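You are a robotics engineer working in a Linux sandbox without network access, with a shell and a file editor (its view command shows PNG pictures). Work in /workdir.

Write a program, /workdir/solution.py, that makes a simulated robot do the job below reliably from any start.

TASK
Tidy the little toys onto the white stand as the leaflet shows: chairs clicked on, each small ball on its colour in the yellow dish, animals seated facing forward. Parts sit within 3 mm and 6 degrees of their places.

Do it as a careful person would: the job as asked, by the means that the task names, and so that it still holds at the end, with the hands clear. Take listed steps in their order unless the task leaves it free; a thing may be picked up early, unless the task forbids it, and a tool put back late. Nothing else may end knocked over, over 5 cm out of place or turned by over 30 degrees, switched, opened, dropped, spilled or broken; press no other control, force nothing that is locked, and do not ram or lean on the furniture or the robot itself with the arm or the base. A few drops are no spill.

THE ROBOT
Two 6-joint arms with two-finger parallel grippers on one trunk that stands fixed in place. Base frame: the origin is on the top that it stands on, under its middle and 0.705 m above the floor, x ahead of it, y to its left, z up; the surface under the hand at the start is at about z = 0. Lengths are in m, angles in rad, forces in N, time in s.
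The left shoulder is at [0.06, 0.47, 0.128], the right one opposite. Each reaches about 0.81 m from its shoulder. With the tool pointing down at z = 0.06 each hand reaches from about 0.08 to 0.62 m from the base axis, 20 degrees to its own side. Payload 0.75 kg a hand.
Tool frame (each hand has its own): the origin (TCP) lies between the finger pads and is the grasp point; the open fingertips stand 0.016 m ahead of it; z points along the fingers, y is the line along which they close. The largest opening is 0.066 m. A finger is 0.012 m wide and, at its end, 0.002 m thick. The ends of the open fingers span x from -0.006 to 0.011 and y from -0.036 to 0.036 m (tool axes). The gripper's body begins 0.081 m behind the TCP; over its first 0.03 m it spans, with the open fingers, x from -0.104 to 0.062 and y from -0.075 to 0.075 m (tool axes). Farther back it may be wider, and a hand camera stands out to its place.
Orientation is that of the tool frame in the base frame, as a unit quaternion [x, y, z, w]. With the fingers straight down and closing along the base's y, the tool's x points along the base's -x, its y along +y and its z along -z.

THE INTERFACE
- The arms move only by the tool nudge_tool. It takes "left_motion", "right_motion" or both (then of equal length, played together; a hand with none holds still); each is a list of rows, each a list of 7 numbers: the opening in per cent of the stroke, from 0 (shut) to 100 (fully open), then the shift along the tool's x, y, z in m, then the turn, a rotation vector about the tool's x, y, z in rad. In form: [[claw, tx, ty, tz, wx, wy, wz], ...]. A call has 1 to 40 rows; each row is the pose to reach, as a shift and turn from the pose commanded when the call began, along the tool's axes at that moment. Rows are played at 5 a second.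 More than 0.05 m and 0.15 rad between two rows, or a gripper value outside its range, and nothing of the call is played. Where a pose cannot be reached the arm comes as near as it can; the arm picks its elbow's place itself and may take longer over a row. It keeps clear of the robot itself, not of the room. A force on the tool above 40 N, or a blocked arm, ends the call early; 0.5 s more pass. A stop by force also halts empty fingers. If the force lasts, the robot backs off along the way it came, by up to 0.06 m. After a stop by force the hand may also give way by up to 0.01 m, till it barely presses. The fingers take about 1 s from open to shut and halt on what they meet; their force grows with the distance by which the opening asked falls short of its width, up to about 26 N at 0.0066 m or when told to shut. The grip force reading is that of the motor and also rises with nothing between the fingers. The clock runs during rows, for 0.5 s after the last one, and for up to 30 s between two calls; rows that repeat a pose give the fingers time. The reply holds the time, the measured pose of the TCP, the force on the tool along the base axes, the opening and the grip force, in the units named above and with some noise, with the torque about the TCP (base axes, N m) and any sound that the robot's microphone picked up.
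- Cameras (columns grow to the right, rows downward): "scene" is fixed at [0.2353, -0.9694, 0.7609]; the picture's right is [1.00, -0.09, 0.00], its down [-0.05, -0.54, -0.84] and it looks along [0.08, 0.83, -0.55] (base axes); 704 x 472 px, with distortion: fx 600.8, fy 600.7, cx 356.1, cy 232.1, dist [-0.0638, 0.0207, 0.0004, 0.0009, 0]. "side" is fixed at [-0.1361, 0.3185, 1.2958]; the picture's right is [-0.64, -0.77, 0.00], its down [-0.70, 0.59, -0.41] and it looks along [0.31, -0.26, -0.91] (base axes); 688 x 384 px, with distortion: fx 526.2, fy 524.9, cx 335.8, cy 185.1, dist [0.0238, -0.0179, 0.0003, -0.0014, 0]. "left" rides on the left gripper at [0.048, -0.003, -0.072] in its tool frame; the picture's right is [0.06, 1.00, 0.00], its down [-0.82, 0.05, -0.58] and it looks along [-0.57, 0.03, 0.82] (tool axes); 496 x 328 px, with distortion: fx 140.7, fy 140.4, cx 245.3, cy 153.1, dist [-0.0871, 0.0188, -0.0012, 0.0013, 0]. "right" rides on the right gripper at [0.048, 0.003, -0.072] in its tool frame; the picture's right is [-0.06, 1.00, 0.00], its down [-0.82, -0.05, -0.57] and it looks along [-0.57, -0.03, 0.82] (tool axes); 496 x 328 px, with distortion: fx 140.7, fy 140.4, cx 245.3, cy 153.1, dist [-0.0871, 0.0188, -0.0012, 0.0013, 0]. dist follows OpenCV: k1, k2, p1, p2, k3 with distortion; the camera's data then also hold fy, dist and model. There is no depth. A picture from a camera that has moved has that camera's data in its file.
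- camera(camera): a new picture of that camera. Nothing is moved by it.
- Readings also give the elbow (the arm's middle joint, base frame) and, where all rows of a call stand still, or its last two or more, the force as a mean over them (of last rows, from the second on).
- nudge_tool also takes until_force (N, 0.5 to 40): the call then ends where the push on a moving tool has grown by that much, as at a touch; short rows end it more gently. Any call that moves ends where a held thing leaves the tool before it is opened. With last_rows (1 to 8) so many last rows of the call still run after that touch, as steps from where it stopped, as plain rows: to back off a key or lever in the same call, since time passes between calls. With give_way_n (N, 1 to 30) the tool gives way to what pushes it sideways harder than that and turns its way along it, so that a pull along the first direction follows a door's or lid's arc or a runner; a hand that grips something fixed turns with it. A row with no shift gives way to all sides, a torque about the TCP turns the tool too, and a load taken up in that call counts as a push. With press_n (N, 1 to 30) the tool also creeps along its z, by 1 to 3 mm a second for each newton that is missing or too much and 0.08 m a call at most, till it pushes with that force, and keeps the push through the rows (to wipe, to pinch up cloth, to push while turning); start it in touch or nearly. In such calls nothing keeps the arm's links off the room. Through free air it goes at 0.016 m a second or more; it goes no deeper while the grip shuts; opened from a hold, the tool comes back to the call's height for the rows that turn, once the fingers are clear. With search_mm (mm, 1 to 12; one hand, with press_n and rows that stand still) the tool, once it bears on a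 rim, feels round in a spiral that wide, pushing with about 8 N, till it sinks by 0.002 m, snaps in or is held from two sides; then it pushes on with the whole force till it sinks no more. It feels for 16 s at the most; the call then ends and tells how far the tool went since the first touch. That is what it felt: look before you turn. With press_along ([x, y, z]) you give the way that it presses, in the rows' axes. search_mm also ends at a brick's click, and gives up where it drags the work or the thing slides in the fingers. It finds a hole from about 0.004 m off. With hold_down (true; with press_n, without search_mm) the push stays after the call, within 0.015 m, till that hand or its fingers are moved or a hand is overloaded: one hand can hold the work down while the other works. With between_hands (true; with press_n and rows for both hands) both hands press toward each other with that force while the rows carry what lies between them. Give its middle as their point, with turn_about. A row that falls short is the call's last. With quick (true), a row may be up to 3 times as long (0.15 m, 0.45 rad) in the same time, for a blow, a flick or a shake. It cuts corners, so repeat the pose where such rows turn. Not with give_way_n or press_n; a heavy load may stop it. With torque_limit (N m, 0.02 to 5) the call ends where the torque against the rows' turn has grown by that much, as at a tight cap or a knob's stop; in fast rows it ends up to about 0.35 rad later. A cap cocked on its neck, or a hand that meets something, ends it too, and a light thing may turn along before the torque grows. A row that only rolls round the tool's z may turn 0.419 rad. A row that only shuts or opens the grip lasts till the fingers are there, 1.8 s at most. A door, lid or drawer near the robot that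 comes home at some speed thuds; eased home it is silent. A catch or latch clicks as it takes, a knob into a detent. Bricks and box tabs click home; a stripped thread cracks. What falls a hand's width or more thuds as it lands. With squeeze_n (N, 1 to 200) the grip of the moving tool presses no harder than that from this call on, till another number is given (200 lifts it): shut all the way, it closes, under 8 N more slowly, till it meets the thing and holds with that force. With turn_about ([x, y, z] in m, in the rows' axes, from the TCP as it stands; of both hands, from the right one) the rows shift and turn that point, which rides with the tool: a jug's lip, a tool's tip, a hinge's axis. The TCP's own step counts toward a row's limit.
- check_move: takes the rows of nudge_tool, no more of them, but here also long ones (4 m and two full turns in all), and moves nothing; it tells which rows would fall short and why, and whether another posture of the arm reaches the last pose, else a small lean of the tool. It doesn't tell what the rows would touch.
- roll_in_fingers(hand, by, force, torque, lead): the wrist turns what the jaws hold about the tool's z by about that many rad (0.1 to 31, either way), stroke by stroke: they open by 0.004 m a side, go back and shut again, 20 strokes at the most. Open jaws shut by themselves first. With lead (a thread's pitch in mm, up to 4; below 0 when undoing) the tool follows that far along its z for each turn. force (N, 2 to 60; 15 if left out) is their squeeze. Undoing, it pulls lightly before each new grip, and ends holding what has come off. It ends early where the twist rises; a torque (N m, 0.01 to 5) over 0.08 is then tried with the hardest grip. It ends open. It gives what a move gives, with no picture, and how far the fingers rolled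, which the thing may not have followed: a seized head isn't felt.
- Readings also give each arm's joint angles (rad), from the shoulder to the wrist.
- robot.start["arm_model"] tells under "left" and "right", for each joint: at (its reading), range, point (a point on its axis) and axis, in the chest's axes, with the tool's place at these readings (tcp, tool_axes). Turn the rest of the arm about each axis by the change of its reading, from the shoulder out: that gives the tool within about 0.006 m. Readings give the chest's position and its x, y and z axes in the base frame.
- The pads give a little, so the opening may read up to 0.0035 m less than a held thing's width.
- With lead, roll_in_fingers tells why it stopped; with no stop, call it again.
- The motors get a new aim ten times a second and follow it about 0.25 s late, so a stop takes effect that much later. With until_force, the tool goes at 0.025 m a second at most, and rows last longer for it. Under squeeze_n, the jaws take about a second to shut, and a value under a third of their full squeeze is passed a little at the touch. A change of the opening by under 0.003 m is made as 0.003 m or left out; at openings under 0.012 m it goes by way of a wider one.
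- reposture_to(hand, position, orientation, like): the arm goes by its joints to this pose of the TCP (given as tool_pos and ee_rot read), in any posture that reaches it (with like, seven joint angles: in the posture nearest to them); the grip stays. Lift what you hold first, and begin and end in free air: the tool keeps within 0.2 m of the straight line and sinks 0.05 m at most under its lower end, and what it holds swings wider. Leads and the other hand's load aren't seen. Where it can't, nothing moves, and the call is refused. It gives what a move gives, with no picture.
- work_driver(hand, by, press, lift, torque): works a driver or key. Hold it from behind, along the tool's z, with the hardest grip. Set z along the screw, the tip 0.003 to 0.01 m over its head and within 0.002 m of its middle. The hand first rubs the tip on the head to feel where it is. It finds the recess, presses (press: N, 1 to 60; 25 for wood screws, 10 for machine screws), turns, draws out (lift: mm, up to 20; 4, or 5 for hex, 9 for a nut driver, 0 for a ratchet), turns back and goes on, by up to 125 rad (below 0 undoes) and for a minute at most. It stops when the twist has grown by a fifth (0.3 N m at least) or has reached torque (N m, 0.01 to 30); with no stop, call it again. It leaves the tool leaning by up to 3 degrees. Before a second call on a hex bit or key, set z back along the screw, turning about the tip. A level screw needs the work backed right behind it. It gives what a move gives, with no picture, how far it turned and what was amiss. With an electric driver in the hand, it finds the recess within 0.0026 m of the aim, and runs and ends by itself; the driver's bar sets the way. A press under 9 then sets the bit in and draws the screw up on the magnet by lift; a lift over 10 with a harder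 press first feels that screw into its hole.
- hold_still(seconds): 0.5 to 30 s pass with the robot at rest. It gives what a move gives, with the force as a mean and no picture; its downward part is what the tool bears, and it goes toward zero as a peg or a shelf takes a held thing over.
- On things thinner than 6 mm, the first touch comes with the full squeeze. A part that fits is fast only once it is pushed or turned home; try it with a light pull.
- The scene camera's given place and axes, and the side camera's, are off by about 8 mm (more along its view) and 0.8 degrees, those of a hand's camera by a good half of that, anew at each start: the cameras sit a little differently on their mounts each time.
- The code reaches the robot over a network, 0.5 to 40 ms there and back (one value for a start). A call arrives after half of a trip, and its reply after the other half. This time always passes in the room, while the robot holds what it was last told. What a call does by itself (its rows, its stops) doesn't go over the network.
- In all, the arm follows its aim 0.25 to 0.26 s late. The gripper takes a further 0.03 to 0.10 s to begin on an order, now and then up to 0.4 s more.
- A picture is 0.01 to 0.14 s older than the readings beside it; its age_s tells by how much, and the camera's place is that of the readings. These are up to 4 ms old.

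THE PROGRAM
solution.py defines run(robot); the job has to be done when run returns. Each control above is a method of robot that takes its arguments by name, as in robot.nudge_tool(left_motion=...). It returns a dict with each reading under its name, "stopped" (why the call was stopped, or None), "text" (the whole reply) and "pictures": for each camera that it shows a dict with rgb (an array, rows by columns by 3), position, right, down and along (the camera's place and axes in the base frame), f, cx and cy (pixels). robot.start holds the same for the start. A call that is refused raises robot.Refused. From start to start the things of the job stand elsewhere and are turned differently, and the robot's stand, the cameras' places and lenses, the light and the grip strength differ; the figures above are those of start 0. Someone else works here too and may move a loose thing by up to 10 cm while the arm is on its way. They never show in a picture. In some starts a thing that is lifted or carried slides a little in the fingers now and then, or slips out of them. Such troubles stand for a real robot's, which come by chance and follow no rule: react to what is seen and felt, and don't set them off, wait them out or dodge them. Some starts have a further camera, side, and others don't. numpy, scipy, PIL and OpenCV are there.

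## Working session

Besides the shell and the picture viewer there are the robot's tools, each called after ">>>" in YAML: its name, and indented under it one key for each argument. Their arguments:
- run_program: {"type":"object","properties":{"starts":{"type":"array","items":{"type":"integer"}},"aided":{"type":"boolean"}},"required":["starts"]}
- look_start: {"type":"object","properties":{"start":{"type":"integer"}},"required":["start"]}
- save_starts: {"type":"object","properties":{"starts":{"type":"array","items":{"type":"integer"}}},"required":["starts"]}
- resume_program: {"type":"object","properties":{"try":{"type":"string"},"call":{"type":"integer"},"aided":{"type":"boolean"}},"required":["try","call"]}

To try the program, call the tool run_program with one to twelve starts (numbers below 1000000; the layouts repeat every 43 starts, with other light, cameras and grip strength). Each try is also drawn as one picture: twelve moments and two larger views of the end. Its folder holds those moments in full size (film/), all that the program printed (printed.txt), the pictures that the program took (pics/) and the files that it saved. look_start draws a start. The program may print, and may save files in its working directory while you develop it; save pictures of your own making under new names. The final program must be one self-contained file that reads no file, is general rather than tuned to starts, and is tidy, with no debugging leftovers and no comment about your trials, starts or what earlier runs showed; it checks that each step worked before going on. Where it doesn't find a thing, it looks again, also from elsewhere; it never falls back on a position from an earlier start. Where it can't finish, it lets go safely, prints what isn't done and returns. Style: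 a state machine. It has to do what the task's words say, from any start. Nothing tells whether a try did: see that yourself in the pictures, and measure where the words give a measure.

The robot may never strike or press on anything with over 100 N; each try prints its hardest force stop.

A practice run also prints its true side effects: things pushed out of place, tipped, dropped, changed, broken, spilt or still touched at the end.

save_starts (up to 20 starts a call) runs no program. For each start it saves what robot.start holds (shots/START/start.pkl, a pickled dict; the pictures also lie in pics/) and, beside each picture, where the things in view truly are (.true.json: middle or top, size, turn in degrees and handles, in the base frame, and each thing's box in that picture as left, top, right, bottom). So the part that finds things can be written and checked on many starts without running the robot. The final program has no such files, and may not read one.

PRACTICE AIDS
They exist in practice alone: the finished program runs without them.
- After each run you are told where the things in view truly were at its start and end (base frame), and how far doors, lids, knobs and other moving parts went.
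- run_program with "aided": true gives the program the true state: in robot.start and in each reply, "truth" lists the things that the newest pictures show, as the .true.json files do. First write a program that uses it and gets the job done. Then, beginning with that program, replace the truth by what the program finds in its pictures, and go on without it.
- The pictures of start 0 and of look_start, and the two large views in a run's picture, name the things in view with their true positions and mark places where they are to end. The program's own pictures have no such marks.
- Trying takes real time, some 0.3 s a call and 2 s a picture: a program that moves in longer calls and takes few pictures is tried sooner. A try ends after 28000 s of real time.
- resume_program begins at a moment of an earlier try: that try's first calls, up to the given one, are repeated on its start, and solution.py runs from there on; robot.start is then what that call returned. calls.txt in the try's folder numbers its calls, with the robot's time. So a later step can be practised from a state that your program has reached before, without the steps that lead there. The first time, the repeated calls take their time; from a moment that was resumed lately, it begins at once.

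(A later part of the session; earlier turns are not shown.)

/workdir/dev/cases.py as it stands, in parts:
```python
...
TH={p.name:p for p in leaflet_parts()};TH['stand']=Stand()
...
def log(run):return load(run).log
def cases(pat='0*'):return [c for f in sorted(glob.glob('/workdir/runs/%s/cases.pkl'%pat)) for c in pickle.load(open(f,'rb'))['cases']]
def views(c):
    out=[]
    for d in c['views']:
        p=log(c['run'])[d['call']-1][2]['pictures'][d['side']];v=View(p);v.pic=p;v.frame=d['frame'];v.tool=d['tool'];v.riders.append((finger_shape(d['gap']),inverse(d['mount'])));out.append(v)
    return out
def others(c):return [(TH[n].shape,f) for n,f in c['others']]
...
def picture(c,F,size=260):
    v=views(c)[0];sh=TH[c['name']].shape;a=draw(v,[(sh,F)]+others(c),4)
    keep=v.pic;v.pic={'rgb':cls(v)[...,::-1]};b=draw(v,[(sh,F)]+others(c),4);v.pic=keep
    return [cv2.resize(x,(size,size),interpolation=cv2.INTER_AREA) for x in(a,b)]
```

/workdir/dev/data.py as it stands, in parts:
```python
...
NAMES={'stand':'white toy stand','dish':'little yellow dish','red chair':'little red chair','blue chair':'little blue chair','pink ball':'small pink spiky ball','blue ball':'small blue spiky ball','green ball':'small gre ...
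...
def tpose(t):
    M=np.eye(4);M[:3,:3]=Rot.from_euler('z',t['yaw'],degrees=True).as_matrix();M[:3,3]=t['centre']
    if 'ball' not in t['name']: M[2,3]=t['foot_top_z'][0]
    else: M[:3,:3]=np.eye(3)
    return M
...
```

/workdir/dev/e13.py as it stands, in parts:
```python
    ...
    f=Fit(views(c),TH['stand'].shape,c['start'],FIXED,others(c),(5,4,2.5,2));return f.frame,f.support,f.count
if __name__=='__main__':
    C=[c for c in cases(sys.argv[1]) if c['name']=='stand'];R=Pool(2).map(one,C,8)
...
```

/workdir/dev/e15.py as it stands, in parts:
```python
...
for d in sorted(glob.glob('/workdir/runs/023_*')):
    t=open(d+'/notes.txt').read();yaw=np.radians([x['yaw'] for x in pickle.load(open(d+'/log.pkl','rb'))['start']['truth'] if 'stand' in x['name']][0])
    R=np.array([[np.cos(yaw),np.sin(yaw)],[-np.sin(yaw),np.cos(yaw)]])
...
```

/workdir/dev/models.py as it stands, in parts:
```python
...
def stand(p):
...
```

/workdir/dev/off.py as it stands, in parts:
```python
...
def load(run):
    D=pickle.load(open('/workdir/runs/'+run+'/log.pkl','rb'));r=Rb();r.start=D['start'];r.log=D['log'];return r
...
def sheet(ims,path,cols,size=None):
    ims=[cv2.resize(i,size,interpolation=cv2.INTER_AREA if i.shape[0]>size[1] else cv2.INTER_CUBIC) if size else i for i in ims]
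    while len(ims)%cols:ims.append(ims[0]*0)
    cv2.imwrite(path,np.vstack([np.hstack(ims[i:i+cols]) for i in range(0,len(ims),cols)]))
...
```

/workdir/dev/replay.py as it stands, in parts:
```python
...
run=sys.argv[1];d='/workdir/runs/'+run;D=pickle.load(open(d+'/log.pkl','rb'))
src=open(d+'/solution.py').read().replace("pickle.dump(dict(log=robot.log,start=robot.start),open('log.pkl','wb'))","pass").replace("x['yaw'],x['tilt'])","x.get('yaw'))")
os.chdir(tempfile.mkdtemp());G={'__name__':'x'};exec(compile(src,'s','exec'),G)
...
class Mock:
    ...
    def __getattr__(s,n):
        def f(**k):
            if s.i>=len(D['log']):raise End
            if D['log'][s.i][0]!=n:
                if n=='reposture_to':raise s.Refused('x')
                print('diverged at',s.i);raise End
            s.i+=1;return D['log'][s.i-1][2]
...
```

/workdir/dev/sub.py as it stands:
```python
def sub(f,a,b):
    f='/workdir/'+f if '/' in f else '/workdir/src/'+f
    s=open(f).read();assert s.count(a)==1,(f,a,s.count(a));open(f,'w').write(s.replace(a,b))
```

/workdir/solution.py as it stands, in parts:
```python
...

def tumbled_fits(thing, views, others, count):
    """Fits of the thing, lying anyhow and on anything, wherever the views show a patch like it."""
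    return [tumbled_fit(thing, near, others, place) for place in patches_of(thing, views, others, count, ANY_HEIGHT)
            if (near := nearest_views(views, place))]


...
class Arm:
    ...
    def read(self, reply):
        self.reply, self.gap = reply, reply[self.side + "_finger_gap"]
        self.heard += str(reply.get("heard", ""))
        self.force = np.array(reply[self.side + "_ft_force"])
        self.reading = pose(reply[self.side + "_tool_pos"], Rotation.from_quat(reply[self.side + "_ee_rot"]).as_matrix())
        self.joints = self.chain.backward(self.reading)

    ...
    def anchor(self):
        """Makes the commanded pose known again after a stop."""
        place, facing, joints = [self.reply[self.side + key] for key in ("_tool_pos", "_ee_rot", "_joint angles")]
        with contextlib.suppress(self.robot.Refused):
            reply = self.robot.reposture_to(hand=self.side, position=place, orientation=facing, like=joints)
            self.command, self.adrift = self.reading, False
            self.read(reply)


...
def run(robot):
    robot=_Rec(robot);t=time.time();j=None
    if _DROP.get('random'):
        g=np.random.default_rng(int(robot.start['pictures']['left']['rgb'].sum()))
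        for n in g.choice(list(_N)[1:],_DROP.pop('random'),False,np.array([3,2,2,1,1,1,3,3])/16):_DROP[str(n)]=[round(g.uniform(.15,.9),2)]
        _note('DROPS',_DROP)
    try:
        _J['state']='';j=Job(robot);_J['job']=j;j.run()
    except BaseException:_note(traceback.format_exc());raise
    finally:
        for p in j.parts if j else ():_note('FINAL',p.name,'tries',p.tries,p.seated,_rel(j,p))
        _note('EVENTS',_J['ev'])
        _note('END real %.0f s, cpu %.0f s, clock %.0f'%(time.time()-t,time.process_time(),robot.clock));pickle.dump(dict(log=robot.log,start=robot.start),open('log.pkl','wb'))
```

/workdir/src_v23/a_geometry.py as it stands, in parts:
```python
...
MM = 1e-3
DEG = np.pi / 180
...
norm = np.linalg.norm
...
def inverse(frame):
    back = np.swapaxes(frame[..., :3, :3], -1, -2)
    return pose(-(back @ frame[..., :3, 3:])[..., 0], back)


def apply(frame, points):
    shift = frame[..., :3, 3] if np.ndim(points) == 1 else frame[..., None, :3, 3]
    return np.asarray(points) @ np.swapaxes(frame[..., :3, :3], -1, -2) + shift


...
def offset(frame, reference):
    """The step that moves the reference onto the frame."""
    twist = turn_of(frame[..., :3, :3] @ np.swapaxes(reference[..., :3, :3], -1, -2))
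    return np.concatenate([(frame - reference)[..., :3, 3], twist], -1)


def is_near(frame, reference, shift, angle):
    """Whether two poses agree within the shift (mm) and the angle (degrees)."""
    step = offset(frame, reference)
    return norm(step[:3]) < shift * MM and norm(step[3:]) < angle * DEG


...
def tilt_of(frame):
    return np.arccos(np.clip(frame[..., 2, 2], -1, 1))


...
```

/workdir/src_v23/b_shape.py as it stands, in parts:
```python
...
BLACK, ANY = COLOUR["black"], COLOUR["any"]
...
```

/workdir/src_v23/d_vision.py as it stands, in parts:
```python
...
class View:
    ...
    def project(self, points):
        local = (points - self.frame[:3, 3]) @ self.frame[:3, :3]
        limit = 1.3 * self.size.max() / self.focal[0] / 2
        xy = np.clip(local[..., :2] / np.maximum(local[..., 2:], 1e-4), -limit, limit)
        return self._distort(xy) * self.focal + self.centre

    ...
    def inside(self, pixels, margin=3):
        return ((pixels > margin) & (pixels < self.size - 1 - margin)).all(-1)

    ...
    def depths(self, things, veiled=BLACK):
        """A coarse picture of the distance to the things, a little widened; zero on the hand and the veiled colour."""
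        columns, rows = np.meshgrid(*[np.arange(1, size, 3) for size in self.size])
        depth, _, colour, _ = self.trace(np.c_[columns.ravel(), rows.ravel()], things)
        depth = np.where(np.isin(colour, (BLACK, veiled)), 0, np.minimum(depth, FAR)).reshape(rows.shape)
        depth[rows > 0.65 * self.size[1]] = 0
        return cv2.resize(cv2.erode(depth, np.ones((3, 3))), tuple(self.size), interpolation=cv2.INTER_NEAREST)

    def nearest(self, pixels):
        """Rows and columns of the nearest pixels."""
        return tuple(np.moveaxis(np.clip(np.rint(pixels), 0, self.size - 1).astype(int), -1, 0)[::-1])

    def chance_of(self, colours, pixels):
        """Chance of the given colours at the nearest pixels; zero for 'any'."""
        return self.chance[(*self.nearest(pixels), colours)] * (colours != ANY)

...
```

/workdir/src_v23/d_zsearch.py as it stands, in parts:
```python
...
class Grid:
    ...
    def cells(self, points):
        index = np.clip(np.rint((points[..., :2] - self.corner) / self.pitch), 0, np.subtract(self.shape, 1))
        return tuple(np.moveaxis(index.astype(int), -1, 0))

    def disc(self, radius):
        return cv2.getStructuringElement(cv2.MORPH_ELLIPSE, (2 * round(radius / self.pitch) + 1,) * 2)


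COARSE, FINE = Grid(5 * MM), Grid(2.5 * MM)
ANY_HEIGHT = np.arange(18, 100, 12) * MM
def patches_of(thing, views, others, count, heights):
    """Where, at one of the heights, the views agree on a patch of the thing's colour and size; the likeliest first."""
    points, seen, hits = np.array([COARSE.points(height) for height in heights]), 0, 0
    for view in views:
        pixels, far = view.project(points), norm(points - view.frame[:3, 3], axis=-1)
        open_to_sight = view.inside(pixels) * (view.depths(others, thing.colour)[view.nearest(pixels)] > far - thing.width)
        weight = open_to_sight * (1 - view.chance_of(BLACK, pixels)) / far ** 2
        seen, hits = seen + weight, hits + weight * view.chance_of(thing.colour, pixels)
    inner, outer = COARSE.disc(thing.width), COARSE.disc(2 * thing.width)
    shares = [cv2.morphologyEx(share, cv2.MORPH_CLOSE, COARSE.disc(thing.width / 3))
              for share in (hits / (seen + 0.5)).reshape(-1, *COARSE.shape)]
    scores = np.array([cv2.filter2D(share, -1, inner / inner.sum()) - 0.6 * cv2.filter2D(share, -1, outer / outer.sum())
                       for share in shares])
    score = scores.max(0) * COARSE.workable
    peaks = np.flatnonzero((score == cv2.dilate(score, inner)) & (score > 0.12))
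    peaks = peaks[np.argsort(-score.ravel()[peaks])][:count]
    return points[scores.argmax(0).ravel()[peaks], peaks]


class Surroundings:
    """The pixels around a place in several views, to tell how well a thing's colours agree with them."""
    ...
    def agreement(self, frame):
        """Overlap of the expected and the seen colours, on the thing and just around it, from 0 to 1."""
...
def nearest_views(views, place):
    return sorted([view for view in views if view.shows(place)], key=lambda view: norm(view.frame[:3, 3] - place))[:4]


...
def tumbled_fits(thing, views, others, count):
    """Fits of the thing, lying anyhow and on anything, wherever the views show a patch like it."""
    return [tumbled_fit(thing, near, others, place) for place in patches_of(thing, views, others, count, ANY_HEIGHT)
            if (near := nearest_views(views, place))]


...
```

```bash
cd /workdir && cat dev/cases.py; cat > dev/refind.py <<'E'
"""Replays a try's log through its own program; saves the views of every search for a part."""
import sys,os,pickle,tempfile,numpy as np
run=sys.argv[1];d='/workdir/runs/'+run;D=pickle.load(open(d+'/log.pkl','rb'))
src=open(d+'/solution.py').read().replace("pickle.dump(dict(log=robot.log,start=robot.start),open('log.pkl','wb'))","pass")
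os.chdir(tempfile.mkdtemp());G={'__name__':'x'};exec(compile(src,'s','exec'),G)
class End(BaseException):pass
class Mock:
    class Refused(Exception):pass
    start=D['start'];i=0
    def __getattr__(s,n):
        def f(**k):
            if s.i>=len(D['log']):raise End
            if D['log'][s.i][0]!=n:
                if n=='reposture_to':raise s.Refused('x')
                print('diverged at',s.i);raise End
            s.i+=1;return D['log'][s.i-1][2]
        return f
M=Mock();C=[];J=G['_J'];vo=G['Hand'].view_of
def view_of(s,r):
    v=vo(s,r);v.call=M.i;v.gap=s.gap;return v
G['Hand'].view_of=view_of
def names(j,others):return [([t.name for t in(j.stand,*j.parts) if t.shape is sh][0],fr) for sh,fr in others]
def vs(views):return [dict(call=v.call,side=v.hand.side,frame=v.frame,gap=v.gap,mount=v.hand.mount,tool=v.tool) for v in views]
la=G['Job'].look_around
def look_around(j,p,*a):
    J['place']=p;return la(j,p,*a)
G['Job'].look_around=look_around
tf=G['tumbled_fits']
def tumbled(thing,views,others,count):
    j=J['job'];r=tf(thing,views,others,count)
    C.append(dict(run=run,name=thing.name,views=vs(views),others=names(j,others),place=J.get('place'),truth=dict(j.robot.truth),stand=j.stand.frame,ground=j.ground.astype('f2'),smooth=j.smooth,fits=[(f.frame,f.score,f.count) for f in r],errors={h.side:(h.offsets,h.base,h.trim) for h in j.hands}));return r
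G['tumbled_fits']=tumbled
try:G['run'](M)
except End:pass
pickle.dump(C,open(d+'/finds.pkl','wb'));print(run,len(C),M.i,len(D['log']))
E
(for s in 0 33 34 35 36; do OMP_NUM_THREADS=1 python dev/refind.py 024_start$s; done > /tmp/r1.txt 2>&1 & for s in 38 40 41 42 54; do OMP_NUM_THREADS=1 python dev/refind.py 024_start$s; done > /tmp/r2.txt 2>&1; wait); cat /tmp/r1.txt /tmp/r2.txt
```

```text
import sys;sys.path.insert(0,'/workdir/dev')
from off import *
import glob,functools
TH={p.name:p for p in leaflet_parts()};TH['stand']=Stand()
@functools.lru_cache(2)
def log(run):return load(run).log
def cases(pat='0*'):return [c for f in sorted(glob.glob('/workdir/runs/%s/cases.pkl'%pat)) for c in pickle.load(open(f,'rb'))['cases']]
def views(c):
    out=[]
    for d in c['views']:
        p=log(c['run'])[d['call']-1][2]['pictures'][d['side']];v=View(p);v.pic=p;v.frame=d['frame'];v.tool=d['tool'];v.riders.append((finger_shape(d['gap']),inverse(d['mount'])));out.append(v)
    return out
def others(c):return [(TH[n].shape,f) for n,f in c['others']]
def err(c,F):
    """position (mm, stand axes), yaw and tilt errors against the truth"""
    T=c['truth'];t=T.get(data.NAMES[c['name']])
    if t is None:return np.full(5,np.nan)
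    tp=c['stand']@inverse(data.tpose(T['white toy stand']))@data.tpose(t)
    mid=TH[c['name']].shape.points;mid=(mid.min(0)+mid.max(0))/2*[0,0,1]
    if 'ball' in c['name']:return np.r_[(F-tp)[:3,3]/MM,0,0]
    return np.r_[(apply(F,mid)-apply(tp,mid))/MM,wrap(yaw_of(F)-yaw_of(tp))/DEG,tilt_of(F)/DEG-t['tilt']]
def tag(c):return '%s c%d %s %s'%(c['run'],c['views'][0]['call'],c['state'],c['name'])
def picture(c,F,size=260):
    v=views(c)[0];sh=TH[c['name']].shape;a=draw(v,[(sh,F)]+others(c),4)
    keep=v.pic;v.pic={'rgb':cls(v)[...,::-1]};b=draw(v,[(sh,F)]+others(c),4);v.pic=keep
    return [cv2.resize(x,(size,size),interpolation=cv2.INTER_AREA) for x in(a,b)]
Still running in the background as job /tmp/bash_jobs.1000/62bc5be84bb0 (pid 7956).
```

```bash
cat /tmp/r1.txt /tmp/r2.txt; ps aux | grep refind | head
```

```text
Not in place: bear
024_start0 14 446 446
All toys are in place.
024_start33 2 321 321
All toys are in place.
024_start34 3 335 335
Not in place: bear
024_start35 16 491 491
All toys are in place.
024_start36 3 367 367
Not in place: bear
024_start38 11 384 384
All toys are in place.
024_start40 8 430 430
Not in place: bear
024_start41 9 413 413
Not in place: bear
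024_start42 21 536 536
agent     8203  0.0  0.0   4320  2676 ?        S    08:22   0:00 grep refind
```

```bash
cd /workdir && sleep 45; cat > dev/f1.py <<'E'
import sys;sys.path.insert(0,'/workdir/dev')
from cases import *
def finds(pat='*'):return [c for f in sorted(glob.glob('/workdir/runs/%s/finds.pkl'%pat)) for c in pickle.load(open(f,'rb'))]
def middle(n):p=TH[n].shape.points;return (p.min(0)+p.max(0))/2*[0,0,1]
def true_centre(c):
    T=c['truth'];return apply(c['stand']@inverse(data.tpose(T['white toy stand'])),np.array(T[data.NAMES[c['name']]]['centre']))
def good(c,F):
    t=c['truth'][data.NAMES[c['name']]]
    return norm(apply(F,middle(c['name']))-true_centre(c))<8*MM and ('ball' in c['name'] or abs(tilt_of(F)/DEG-t['tilt'])<10)
if __name__=='__main__':
  for i,c in enumerate(finds()):
    t=c['truth'][data.NAMES[c['name']]];tc=true_centre(c)
    print(i,c['run'][4:],c['views'][0]['call'],c['name'],len(c['views']),'tilt',t.get('tilt'),'off %.0f'%(norm(tc-c['place'])*1e3) if len(c['views'])<4 else 'sweep','ground %.0f'%(c['ground'][FINE.cells(tc)]*1e3),' '.join('%s%.2f/%d'%('*'*good(c,F),s,n) for F,s,n in c['fits'][:5]))
E
python dev/f1.py
```

```text
Traceback (most recent call last):
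  File "/workdir/dev/f1.py", line 13, in <module>
    print(i,c['run'][4:],c['views'][0]['call'],c['name'],len(c['views']),'tilt',t.get('tilt'),'off %.0f'%(norm(tc-c['place'])*1e3) if len(c['views'])<4 else 'sweep','ground %.0f'%(c['ground'][FINE.cells(tc)]*1e3),' '.join('%s%.2f/%d'%('*'*good(c,F),s,n) for F,s,n in c['fits'][:5]))
                                                                                                                                                                                                                     ~~~~~~~~^^^^^^^^^^^^^^^^^^^^^^^^^^^^^^^^^^^^^^^^^^^^^^^^^^^^^^^^^^^^
  File "/workdir/dev/f1.py", line 13, in <genexpr>
    print(i,c['run'][4:],c['views'][0]['call'],c['name'],len(c['views']),'tilt',t.get('tilt'),'off %.0f'%(norm(tc-c['place'])*1e3) if len(c['views'])<4 else 'sweep','ground %.0f'%(c['ground'][FINE.cells(tc)]*1e3),' '.join('%s%.2f/%d'%('*'*good(c,F),s,n) for F,s,n in c['fits'][:5]))
                                                                                                                                                                                                                                           ~~~^~~~~~~~~~
TypeError: can't multiply sequence by non-int of type 'numpy.bool'
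```

```bash
cd /workdir && sed -i "s/'\*'\*good(c,F)/'*'*bool(good(c,F))/" dev/f1.py && python dev/f1.py
```

```text
0 start0 92 red chair 3 tilt 11 off 190 ground 5 *0.79/143 0.38/26
1 start0 303 bear 3 tilt 111 off 78 ground 5 0.20/48 0.31/34
2 start0 312 bear 9 tilt 111 sweep ground 5 *0.49/230 0.24/73 *0.50/228 0.25/38 0.19/57
3 start0 332 bear 3 tilt 111 off 5 ground 5 0.27/24 0.38/28
4 start0 339 bear 3 tilt 111 off 4 ground 5 0.35/35 0.37/26
5 start0 347 bear 3 tilt 111 off 727 ground 5 0.27/36 0.22/87
6 start0 354 bear 9 tilt 111 sweep ground 5 *0.49/217 0.23/62 0.17/43 0.16/30 0.19/76
7 start0 374 bear 3 tilt 111 off 5 ground 5 0.29/25 0.25/26
8 start0 383 bear 3 tilt 111 off 728 ground 5 0.16/30
9 start0 390 bear 3 tilt 111 off 263 ground 5 0.38/54 0.32/25
10 start0 396 bear 9 tilt 111 sweep ground 5 *0.49/226 0.23/66 0.27/107 0.21/66 0.19/78
11 start0 416 bear 3 tilt 111 off 4 ground 5 0.30/28 0.38/25
12 start0 423 bear 3 tilt 111 off 28 ground 5 0.35/27 0.28/99
13 start0 432 bear 3 tilt 111 off 735 ground 5 0.15/32
14 start33 114 dish 3 tilt 0 off 91 ground 5 0.70/127 0.17/5
15 start33 225 green ball 3 tilt 78 off 61 ground 5 *0.68/78 0.26/24
16 start34 64 blue chair 3 tilt 14 off 59 ground 5 0.66/165 0.08/23
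17 start34 73 blue chair 3 tilt 14 off 11 ground 5 *0.86/244 0.52/21
18 start34 150 dish 3 tilt 0 off 76 ground 5 *0.75/621 0.51/39
19 start35 59 blue chair 3 tilt 0 off 5 ground 5 *0.83/230 0.56/24
20 start35 128 dish 3 tilt 0 off 78 ground 5 *0.57/435
21 start35 177 blue ball 3 tilt 123 off 93 ground 5 *0.88/100 0.38/15
22 start35 352 bear 3 tilt 90 off 118 ground 5 0.39/56 0.43/22
23 start35 361 bear 9 tilt 90 sweep ground 5 0.35/93 0.24/36 0.23/64 0.24/51 0.22/64
24 start35 379 bear 3 tilt 90 off 732 ground 5 
25 start35 384 bear 3 tilt 90 off 19 ground 5 *0.53/210 *0.53/212
26 start35 391 bear 3 tilt 90 off 4 ground 5 *0.53/172 *0.53/176
27 start35 399 bear 3 tilt 90 off 4 ground 5 0.43/23 0.43/24
28 start35 407 bear 9 tilt 90 sweep ground 5 *0.55/182 *0.55/187 0.23/67 0.34/23 0.20/67
29 start35 427 bear 3 tilt 90 off 4 ground 5 0.29/47 *0.55/192
30 start35 435 bear 3 tilt 90 off 5 ground 5 0.25/59 0.28/66
31 start35 443 bear 9 tilt 90 sweep ground 5 *0.50/164 0.24/62 0.22/73 0.24/61 0.26/35
32 start35 463 bear 3 tilt 90 off 4 ground 5 0.32/82 0.26/41
33 start35 472 bear 3 tilt 90 off 733 ground 5 0.14/39 0.08/29
34 start35 478 bear 3 tilt 90 off 720 ground 5 0.09/30 0.06/18
35 start36 93 red chair 3 tilt 0 off 47 ground 5 *0.69/209 0.50/27
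36 start36 155 dish 3 tilt 0 off 78 ground 5 *0.71/731 0.42/11
37 start36 318 bear 3 tilt 0 off 68 ground 5 *0.67/198 0.31/26
38 start38 253 bear 3 tilt 92 off 109 ground 5 0.38/41 0.24/15
39 start38 261 bear 9 tilt 92 sweep ground 5 *0.48/291 0.21/57 0.21/57 0.20/55 0.19/50
40 start38 281 bear 3 tilt 92 off 4 ground 5 0.25/42 *0.54/232
41 start38 287 bear 3 tilt 92 off 5 ground 5 0.33/23 0.34/25
42 start38 293 bear 9 tilt 92 sweep ground 5 *0.44/257 0.19/70 0.21/55 0.19/46 0.25/31
43 start38 313 bear 3 tilt 92 off 4 ground 5 0.33/17 0.38/12
44 start38 322 bear 3 tilt 92 off 417 ground 5 0.38/45 0.39/54
45 start38 331 bear 3 tilt 92 off 429 ground 5 0.10/59 0.10/57
46 start38 341 bear 9 tilt 92 sweep ground 5 *0.52/309 0.19/71 0.23/26 0.19/59 0.22/11
47 start38 361 bear 3 tilt 92 off 4 ground 5 0.28/40 *0.52/224
48 start38 369 bear 3 tilt 92 off 5 ground 5 0.34/17 *0.47/233
49 start40 175 pink ball 3 tilt 18 off 41 ground 5 *0.71/77 0.10/10
50 start40 262 rabbit 3 tilt 81 off 74 ground 5 0.30/52 0.37/83
51 start40 270 rabbit 9 tilt 81 sweep ground 5 0.37/87 0.26/8 0.30/23 0.28/69 0.26/47
52 start40 290 rabbit 3 tilt 81 off 29 ground 5 0.37/62 0.33/55
53 start40 299 rabbit 3 tilt 81 off 506 ground 5 0.46/33 0.34/34
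54 start40 307 rabbit 3 tilt 81 off 478 ground 5 0.34/70
55 start40 314 rabbit 9 tilt 81 sweep ground 5 *0.63/185 0.24/8 0.28/21 0.27/74 0.25/56
56 start40 334 rabbit 3 tilt 81 off 13 ground 5 0.49/65 *0.61/177
57 start41 64 blue chair 3 tilt 18 off 34 ground 5 *0.84/229 0.38/29
58 start41 310 bear 3 tilt 0 off 64 ground 5 *0.70/213 0.26/28
59 start41 334 bear 3 tilt 121 off 74 ground 5 0.33/40 *0.58/180
60 start41 342 bear 3 tilt 121 off 42 ground 5 *0.58/193 0.39/102
61 start41 351 bear 3 tilt 121 off 42 ground 5 0.33/90 0.31/36
62 start41 359 bear 9 tilt 121 sweep ground 5 *0.57/215 0.25/41 0.23/86 0.20/49 0.22/62
63 start41 379 bear 3 tilt 121 off 3 ground 5 0.38/72 *0.38/87
64 start41 387 bear 3 tilt 121 off 262 ground 5 0.54/29 0.48/33
65 start41 397 bear 3 tilt 121 off 57 ground 5 *0.53/173 *0.54/174
66 start42 48 rabbit 9 tilt 0 sweep ground 38 *0.61/278 0.32/32 0.32/66 0.27/42 0.28/101
67 start42 67 rabbit 3 tilt 0 off 14 ground 35 0.40/22 *0.64/204
68 start42 256 rabbit 3 tilt 78 off 92 ground 5 0.47/70 0.33/26
69 start42 264 rabbit 3 tilt 78 off 45 ground 5 *0.64/306
70 start42 336 bear 3 tilt 93 off 141 ground 5 0.30/20 0.27/22
71 start42 344 bear 9 tilt 93 sweep ground 5 *0.43/170 0.23/76 0.21/39 0.20/46 *0.39/145
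72 start42 363 bear 3 tilt 93 off 5 ground 5 0.37/23 *0.45/213
73 start42 370 bear 3 tilt 93 off 5 ground 5 0.27/23 0.30/76
74 start42 380 bear 9 tilt 93 sweep ground 5 *0.44/175 0.22/72 0.20/62 *0.41/156 0.21/33
75 start42 399 bear 3 tilt 93 off 5 ground 5 0.37/21 *0.45/211
76 start42 406 bear 3 tilt 93 off 6 ground 5 0.30/68 0.30/19
77 start42 416 bear 9 tilt 93 sweep ground 5 *0.43/165 0.20/62 *0.42/166 0.23/40 0.12/41
78 start42 435 bear 3 tilt 93 off 4 ground 5 0.33/16 *0.49/240
79 start42 442 bear 3 tilt 93 off 6 ground 5 0.27/67 0.33/15
80 start42 452 bear 9 tilt 93 sweep ground 5 *0.43/175 *0.40/157 0.22/57 0.21/61 0.21/48
81 start42 471 bear 3 tilt 93 off 4 ground 5 0.33/19 *0.45/212
82 start42 478 bear 3 tilt 93 off 6 ground 5 0.30/71 0.33/19
83 start42 488 bear 9 tilt 93 sweep ground 5 *0.44/177 0.19/68 *0.41/157 0.20/38 0.20/48
84 start42 507 bear 3 tilt 93 off 4 ground 5 0.32/19 0.31/20
85 start42 514 bear 3 tilt 93 off 2 ground 5 0.30/41 0.19/24
86 start42 521 bear 3 tilt 93 off 223 ground 5 0.40/36 0.21/25
87 start54 147 blue ball 3 tilt 3 off 89 ground 5 *0.81/95 0.27/13
88 start54 269 rabbit 3 tilt 71 off 56 ground 5 *0.69/261 *0.69/261
```

```bash
cd /workdir && cat dev/e8.py; cat > dev/f2.py <<'E'
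import sys;sys.path.insert(0,'/workdir/dev')
from f1 import *
from multiprocessing import Pool
def patches(thing, views, others, heights):
    points, seen, hits = np.array([COARSE.points(height) for height in heights]), 0, 0
    for view in views:
        pixels, far = view.project(points), norm(points - view.frame[:3, 3], axis=-1)
        open_to_sight = view.inside(pixels) * (view.depths(others, thing.colour)[view.nearest(pixels)] > far - thing.width)
        weight = open_to_sight * (1 - view.chance_of(BLACK, pixels)) / far ** 2
        seen, hits = seen + weight, hits + weight * view.chance_of(thing.colour, pixels)
    inner, outer = COARSE.disc(thing.width), COARSE.disc(2 * thing.width)
    for k in (.5,10,25,60):
        shares = [cv2.morphologyEx(share, cv2.MORPH_CLOSE, COARSE.disc(thing.width / 3)) for share in (hits / (seen + k)).reshape(-1, *COARSE.shape)]
        scores = np.array([cv2.filter2D(share, -1, inner / inner.sum()) - 0.6 * cv2.filter2D(share, -1, outer / outer.sum()) for share in shares])
        score = scores.max(0) * COARSE.workable
        peaks = np.flatnonzero((score == cv2.dilate(score, inner)) & (score > 0.02))
        peaks = peaks[np.argsort(-score.ravel()[peaks])]
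        yield points[scores.argmax(0).ravel()[peaks], peaks],score.ravel()[peaks]
def one(a):
    i,c=a;tc=true_centre(c);o='%d %s %s %d'%(i,c['run'][4:],c['name'],len(c['views']))
    if len(c['views'])<4 and norm(tc-c['place'])>.2:return None
    for P,S in patches(TH[c['name']],views(c),others(c),ANY_HEIGHT):
        d=norm(P-tc,axis=1);k=np.flatnonzero(d<.035)
        o+=' | '+('#%d %.2f %dmm'%(k[0],S[k[0]],d[k[0]]*1e3) if len(k) else 'none %d'%(d.min()*1e3))
    return o
if __name__=='__main__':
    for o in Pool(2).imap(one,list(enumerate(finds())),4):
        if o:print(o)
E
OMP_NUM_THREADS=1 python dev/f2.py
```

```text
import sys;sys.path.insert(0,'/workdir/dev')
from off import *
for run in sys.argv[1:]:
    try:r,H,cal,stand,V,T=survey(run)
    except (AttributeError,FileNotFoundError):r,H,cal,stand,V,T=survey(run,70)
    C=cal.stand@inverse(data.tpose(T['white toy stand']));things=[(stand.shape,stand.frame)];out=[]
    for p in sorted(leaflet_parts(),key=lambda p:-p.width):
        tp=C@data.tpose(T[data.NAMES[p.name]]);fits=upright_fits(p,V,things,RESTING)
        good=[f for f in fits if is_near(f.frame,tp,12,12 if 'ball' not in p.name else 999)];bad=[f for f in fits if f not in good]
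        out.append('%s %s|%s'%(p.name,*['%.2f(%.2f)'%(likeliest(g).score,likeliest(g).support) if g else '--' for g in(good,bad)]))
        f=likeliest(fits,.35)
        if f:things.append((p.shape,f.frame))
    print(run,'  '.join(out),flush=True)
0 start0 red chair 3 | #0 0.66 21mm | #0 0.49 16mm | #0 0.36 6mm | #0 0.23 10mm
1 start0 bear 3 | #2 0.52 13mm | #0 0.42 13mm | #0 0.33 16mm | #0 0.22 16mm
2 start0 bear 9 | #0 0.50 13mm | #0 0.38 13mm | #0 0.28 14mm | #0 0.18 14mm
3 start0 bear 3 | #13 0.47 14mm | #0 0.39 13mm | #0 0.31 13mm | #0 0.21 13mm
4 start0 bear 3 | #2 0.50 25mm | #0 0.43 25mm | #0 0.35 25mm | #0 0.25 25mm
6 start0 bear 9 | #0 0.50 16mm | #0 0.38 19mm | #0 0.27 14mm | #0 0.17 14mm
7 start0 bear 3 | #14 0.48 14mm | #0 0.39 14mm | #0 0.31 14mm | #0 0.21 14mm
10 start0 bear 9 | #0 0.50 15mm | #0 0.38 15mm | #0 0.28 15mm | #0 0.17 14mm
11 start0 bear 3 | #13 0.49 13mm | #0 0.40 13mm | #0 0.31 13mm | #0 0.21 13mm
12 start0 bear 3 | #1 0.46 22mm | #0 0.39 22mm | #0 0.31 22mm | #0 0.21 22mm
14 start33 dish 3 | #0 0.79 25mm | #0 0.61 25mm | #0 0.46 25mm | #0 0.30 26mm
15 start33 green ball 3 | #0 0.78 7mm | #0 0.64 6mm | #0 0.51 6mm | #0 0.34 6mm
16 start34 blue chair 3 | #0 0.72 17mm | #0 0.62 17mm | #0 0.52 7mm | #0 0.37 7mm
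17 start34 blue chair 3 | #0 0.70 7mm | #0 0.60 7mm | #0 0.49 7mm | #0 0.35 7mm
18 start34 dish 3 | #0 0.76 14mm | #0 0.62 15mm | #0 0.49 29mm | #0 0.34 29mm
19 start35 blue chair 3 | #0 0.70 10mm | #0 0.58 10mm | #0 0.46 10mm | #0 0.31 2mm
20 start35 dish 3 | #0 0.78 13mm | #0 0.61 13mm | #0 0.47 14mm | #0 0.31 14mm
21 start35 blue ball 3 | #0 0.80 3mm | #0 0.65 3mm | #0 0.51 15mm | #0 0.35 15mm
22 start35 bear 3 | #0 0.59 21mm | #0 0.44 19mm | #0 0.32 19mm | #0 0.19 19mm
23 start35 bear 9 | #0 0.59 19mm | #0 0.47 19mm | #0 0.36 19mm | #0 0.23 19mm
25 start35 bear 3 | #0 0.55 21mm | #0 0.47 21mm | #0 0.38 21mm | #0 0.27 21mm
26 start35 bear 3 | #0 0.60 19mm | #0 0.50 19mm | #0 0.39 19mm | #0 0.26 19mm
27 start35 bear 3 | #6 0.56 19mm | #0 0.45 19mm | #0 0.35 20mm | #0 0.23 20mm
28 start35 bear 9 | #0 0.59 19mm | #0 0.47 19mm | #0 0.35 19mm | #0 0.22 19mm
29 start35 bear 3 | #1 0.57 19mm | #0 0.47 19mm | #0 0.37 19mm | #0 0.25 19mm
30 start35 bear 3 | #3 0.54 17mm | #0 0.45 17mm | #0 0.36 17mm | #0 0.24 17mm
31 start35 bear 9 | #0 0.58 19mm | #0 0.46 19mm | #0 0.35 19mm | #0 0.22 19mm
32 start35 bear 3 | #0 0.59 18mm | #0 0.49 18mm | #0 0.38 18mm | #0 0.26 18mm
35 start36 red chair 3 | #0 0.59 20mm | #0 0.51 9mm | #0 0.41 9mm | #0 0.29 9mm
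36 start36 dish 3 | #0 0.80 13mm | #0 0.68 14mm | #0 0.57 14mm | #0 0.40 14mm
37 start36 bear 3 | #0 0.67 1mm | #0 0.59 1mm | #0 0.50 1mm | #0 0.37 10mm
38 start38 bear 3 | #0 0.61 14mm | #0 0.38 14mm | none 60 | none 71
39 start38 bear 9 | #0 0.49 19mm | #0 0.39 19mm | #0 0.30 14mm | #0 0.19 14mm
40 start38 bear 3 | #1 0.53 18mm | #0 0.44 18mm | #0 0.34 18mm | #0 0.23 14mm
41 start38 bear 3 | #3 0.51 18mm | #0 0.39 15mm | #0 0.29 15mm | #0 0.19 15mm
42 start38 bear 9 | #0 0.48 14mm | #0 0.39 14mm | #0 0.30 14mm | #0 0.19 14mm
43 start38 bear 3 | #3 0.53 14mm | #0 0.44 14mm | #0 0.35 14mm | #0 0.24 16mm
46 start38 bear 9 | #0 0.48 12mm | #0 0.39 12mm | #0 0.29 12mm | #0 0.19 12mm
47 start38 bear 3 | #1 0.50 17mm | #0 0.41 13mm | #0 0.32 13mm | #0 0.22 13mm
48 start38 bear 3 | #1 0.51 17mm | #0 0.43 17mm | #0 0.34 17mm | #0 0.24 14mm
49 start40 pink ball 3 | #0 0.78 2mm | #0 0.68 2mm | #0 0.56 2mm | #0 0.40 2mm
50 start40 rabbit 3 | #0 0.62 24mm | #0 0.51 32mm | #0 0.41 32mm | #1 0.25 18mm
51 start40 rabbit 9 | #0 0.63 32mm | #0 0.47 32mm | #0 0.34 32mm | #0 0.21 34mm
52 start40 rabbit 3 | #0 0.66 31mm | #0 0.53 31mm | #0 0.40 31mm | #0 0.27 31mm
55 start40 rabbit 9 | #0 0.62 32mm | #0 0.47 32mm | #0 0.35 32mm | #0 0.21 32mm
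56 start40 rabbit 3 | #0 0.66 32mm | #0 0.51 32mm | #0 0.38 32mm | #0 0.24 32mm
57 start41 blue chair 3 | #0 0.71 12mm | #0 0.61 12mm | #0 0.50 3mm | #0 0.35 3mm
58 start41 bear 3 | #0 0.67 12mm | #0 0.59 12mm | #0 0.50 12mm | #0 0.37 12mm
59 start41 bear 3 | #1 0.60 16mm | #0 0.52 16mm | #0 0.43 16mm | #0 0.31 29mm
60 start41 bear 3 | #1 0.63 20mm | #0 0.56 20mm | #0 0.49 20mm | #0 0.37 20mm
61 start41 bear 3 | #0 0.63 20mm | #0 0.56 25mm | #0 0.47 25mm | #0 0.35 25mm
62 start41 bear 9 | #0 0.61 16mm | #0 0.50 20mm | #0 0.39 20mm | #0 0.26 20mm
63 start41 bear 3 | #0 0.64 20mm | #0 0.54 20mm | #0 0.43 25mm | #0 0.30 25mm
65 start41 bear 3 | #0 0.59 16mm | #0 0.51 16mm | #0 0.43 29mm | #0 0.31 29mm
66 start42 rabbit 9 | #1 0.58 3mm | #0 0.46 3mm | #0 0.35 3mm | #1 0.22 3mm
67 start42 rabbit 3 | #1 0.63 34mm | #0 0.51 24mm | #0 0.40 8mm | #0 0.27 8mm
68 start42 rabbit 3 | #0 0.66 29mm | #0 0.53 23mm | #0 0.41 23mm | #0 0.28 14mm
69 start42 rabbit 3 | #0 0.62 3mm | #0 0.54 3mm | #0 0.45 3mm | #0 0.32 3mm
70 start42 bear 3 | #4 0.51 21mm | #1 0.39 21mm | #1 0.28 21mm | #0 0.17 21mm
71 start42 bear 9 | #0 0.44 13mm | #0 0.33 8mm | #0 0.24 8mm | #0 0.15 8mm
72 start42 bear 3 | #1 0.47 15mm | #0 0.39 15mm | #0 0.31 15mm | #0 0.21 18mm
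73 start42 bear 3 | #1 0.50 13mm | #0 0.41 15mm | #0 0.32 15mm | #0 0.21 15mm
74 start42 bear 9 | #0 0.43 13mm | #0 0.33 13mm | #0 0.24 8mm | #0 0.15 8mm
75 start42 bear 3 | #1 0.48 15mm | #0 0.40 15mm | #0 0.31 15mm | #0 0.21 18mm
76 start42 bear 3 | #0 0.51 13mm | #0 0.41 13mm | #0 0.32 13mm | #0 0.21 13mm
77 start42 bear 9 | #0 0.43 13mm | #0 0.33 13mm | #0 0.24 8mm | #0 0.15 8mm
78 start42 bear 3 | #1 0.48 11mm | #0 0.40 11mm | #0 0.31 11mm | #0 0.21 11mm
79 start42 bear 3 | #0 0.50 13mm | #0 0.41 13mm | #0 0.32 12mm | #0 0.21 12mm
80 start42 bear 9 | #0 0.44 13mm | #0 0.33 13mm | #0 0.24 8mm | #0 0.15 8mm
81 start42 bear 3 | #1 0.47 13mm | #0 0.39 13mm | #0 0.31 13mm | #0 0.20 13mm
82 start42 bear 3 | #0 0.51 13mm | #0 0.42 15mm | #0 0.33 15mm | #0 0.21 15mm
83 start42 bear 9 | #0 0.43 13mm | #0 0.33 8mm | #0 0.24 8mm | #0 0.15 8mm
84 start42 bear 3 | #2 0.48 13mm | #0 0.40 18mm | #0 0.32 18mm | #0 0.22 18mm
85 start42 bear 3 | #4 0.45 13mm | #0 0.38 13mm | #0 0.30 13mm | #1 0.20 13mm
87 start54 blue ball 3 | #0 0.80 10mm | #0 0.68 5mm | #0 0.56 5mm | #0 0.40 16mm
88 start54 rabbit 3 | #0 0.66 25mm | #0 0.56 29mm | #0 0.46 29mm | #0 0.32 29mm
```

```bash
cd /workdir && python - <<'E'
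import sys;sys.path.insert(0,'dev')
from sub import sub
sub('src/d_zsearch.py','(hits / (seen + 0.5))','(hits / (seen + 10))')
E
cat > dev/f3.py <<'E'
import sys;sys.path.insert(0,'/workdir/dev')
from f1 import *
from multiprocessing import Pool
C=finds()
def ref(c):
    g=[(s,F) for d in C if d['run']==c['run'] and d['name']==c['name'] for F,s,n in d['fits'] if good(c,F) and n>120]
    return max(g,key=lambda x:x[0])[1] if g else None
def one(i):
    c=C[i];V=views(c);p=TH[c['name']];R=ref(c);t=time.process_time();fits=tumbled_fits(p,V,others(c),1);t=time.process_time()-t
    o='%d %s %s'%(i,c['run'][4:],c['name'])
    if not fits:return False,o+' none',None
    f=fits[0];ok=good(c,f.frame) and (R is None or is_near(f.frame,R,8,15))
    if R is not None:
        A=Surroundings(p,nearest_views(V,apply(R,p.patch)),apply(R,p.patch),p.reach+12*MM,others(c));o+=' agree true %.2f found %.2f off %s'%(A.agreement(R),A.agreement(f.frame),offset(f.frame,R)/U)
    return ok,o+' %s %.2f/%d %.1fs'%('ok' if ok else 'BAD',f.score,f.count,t),(picture(c,f.frame,200)+picture(c,R,200)[:1] if R is not None and not ok else None)
if __name__=='__main__':
    I=[i for i,c in enumerate(C) if 'ball' not in c['name'] and c['truth'][data.NAMES[c['name']]]['tilt']>5 and (len(c['views'])>3 or norm(true_centre(c)-c['place'])<.2)]
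    R=Pool(2).map(one,I,2)
    for ok,o,_ in R:
        if not ok:print(o)
    print(sum(r[0] for r in R),'of',len(R),R[1][1])
    ims=[i for r in R if r[2] for i in r[2]][:24]
    if ims:sheet(ims,'/workdir/v/p.png',6)
E
OMP_NUM_THREADS=1 python dev/f3.py
```

```text
6 start0 bear agree true 0.72 found 0.58 off [ -14.2  -23.3  -63.8 -174.1   11.6   38.1] BAD 0.32/63 7.5s
11 start0 bear agree true 0.72 found 0.57 off [-27.1 -32.1 -61.8 -15.9  85.  -38.3] BAD 0.32/68 6.3s
12 start0 bear agree true 0.75 found 0.60 off [-51.  -13.2 -39.8 -90.2  83.8 119.2] BAD 0.28/99 5.9s
16 start34 blue chair agree true 0.93 found 0.89 off [  1.1   6.1  21.2 173.7 -31.1  -0.6] BAD 0.66/165 7.1s
22 start35 bear agree true 0.82 found 0.70 off [ 21.7  -7.2 -24.3 -56.7 -87.9 -34.3] BAD 0.41/56 3.1s
23 start35 bear agree true 0.79 found 0.66 off [10.8 -4.1 16.4  4.7 61.   7.1] BAD 0.35/93 7.1s
32 start35 bear agree true 0.80 found 0.63 off [  62.3    2.6   -9.8   -4.4 -153.   -38.6] BAD 0.32/82 5.6s
38 start38 bear agree true 0.70 found 0.56 off [ 22.2  46.5 -79.6  81.6  50.2  63. ] BAD 0.38/41 3.9s
47 start38 bear agree true 0.72 found 0.56 off [ 13.5  49.    9.1 -21.5 -89.3 117.7] BAD 0.27/67 6.0s
50 start40 rabbit agree true 0.88 found 0.74 off [-13.1  12.6  21.7 104.4 -89.2 115.1] BAD 0.37/83 7.0s
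51 start40 rabbit agree true 0.88 found 0.76 off [-13.8  -1.6  14.5 -66.   24.1 -58.8] BAD 0.37/87 9.1s
52 start40 rabbit agree true 0.85 found 0.73 off [ -1.9  13.5  16.3  45.5 -66.3  63.5] BAD 0.37/62 7.3s
56 start40 rabbit agree true 0.85 found 0.82 off [ -10.9    8.6   20.7  104.8 -101.1   96.5] BAD 0.49/65 6.8s
60 start41 bear agree true 0.80 found 0.71 off [ 54.1  17.4 -34.6  94.9   0.3 150. ] BAD 0.39/102 7.1s
61 start41 bear agree true 0.80 found 0.70 off [  20.6   -3.   -35.8  -27.9 -134.3  -14.8] BAD 0.36/104 7.7s
63 start41 bear agree true 0.78 found 0.69 off [  37.9    9.9  -50.2    0.5 -150.4  -30.1] BAD 0.38/72 7.4s
70 start42 bear agree true 0.74 found 0.50 off [  13.6   -7.1    0.6   37.8 -121.5  110.7] BAD 0.34/45 2.5s
76 start42 bear agree true 0.67 found 0.59 off [  36.7  -14.2  -55.6 -117.5   85.9  -98.7] BAD 0.30/68 5.6s
79 start42 bear agree true 0.67 found 0.58 off [  34.9  -17.4  -55.1 -117.8   36.2  -88.2] BAD 0.27/67 5.4s
84 start42 bear agree true 0.66 found 0.61 off [  41.3  -32.9    6.5  118.3    8.1 -124.8] BAD 0.32/97 5.2s
42 of 62 1 start0 bear agree true 0.75 found 0.75 off [ 0.3 -0.3 -0.9  0.3  0.7 -0.3] ok 0.51/193 6.2s
```

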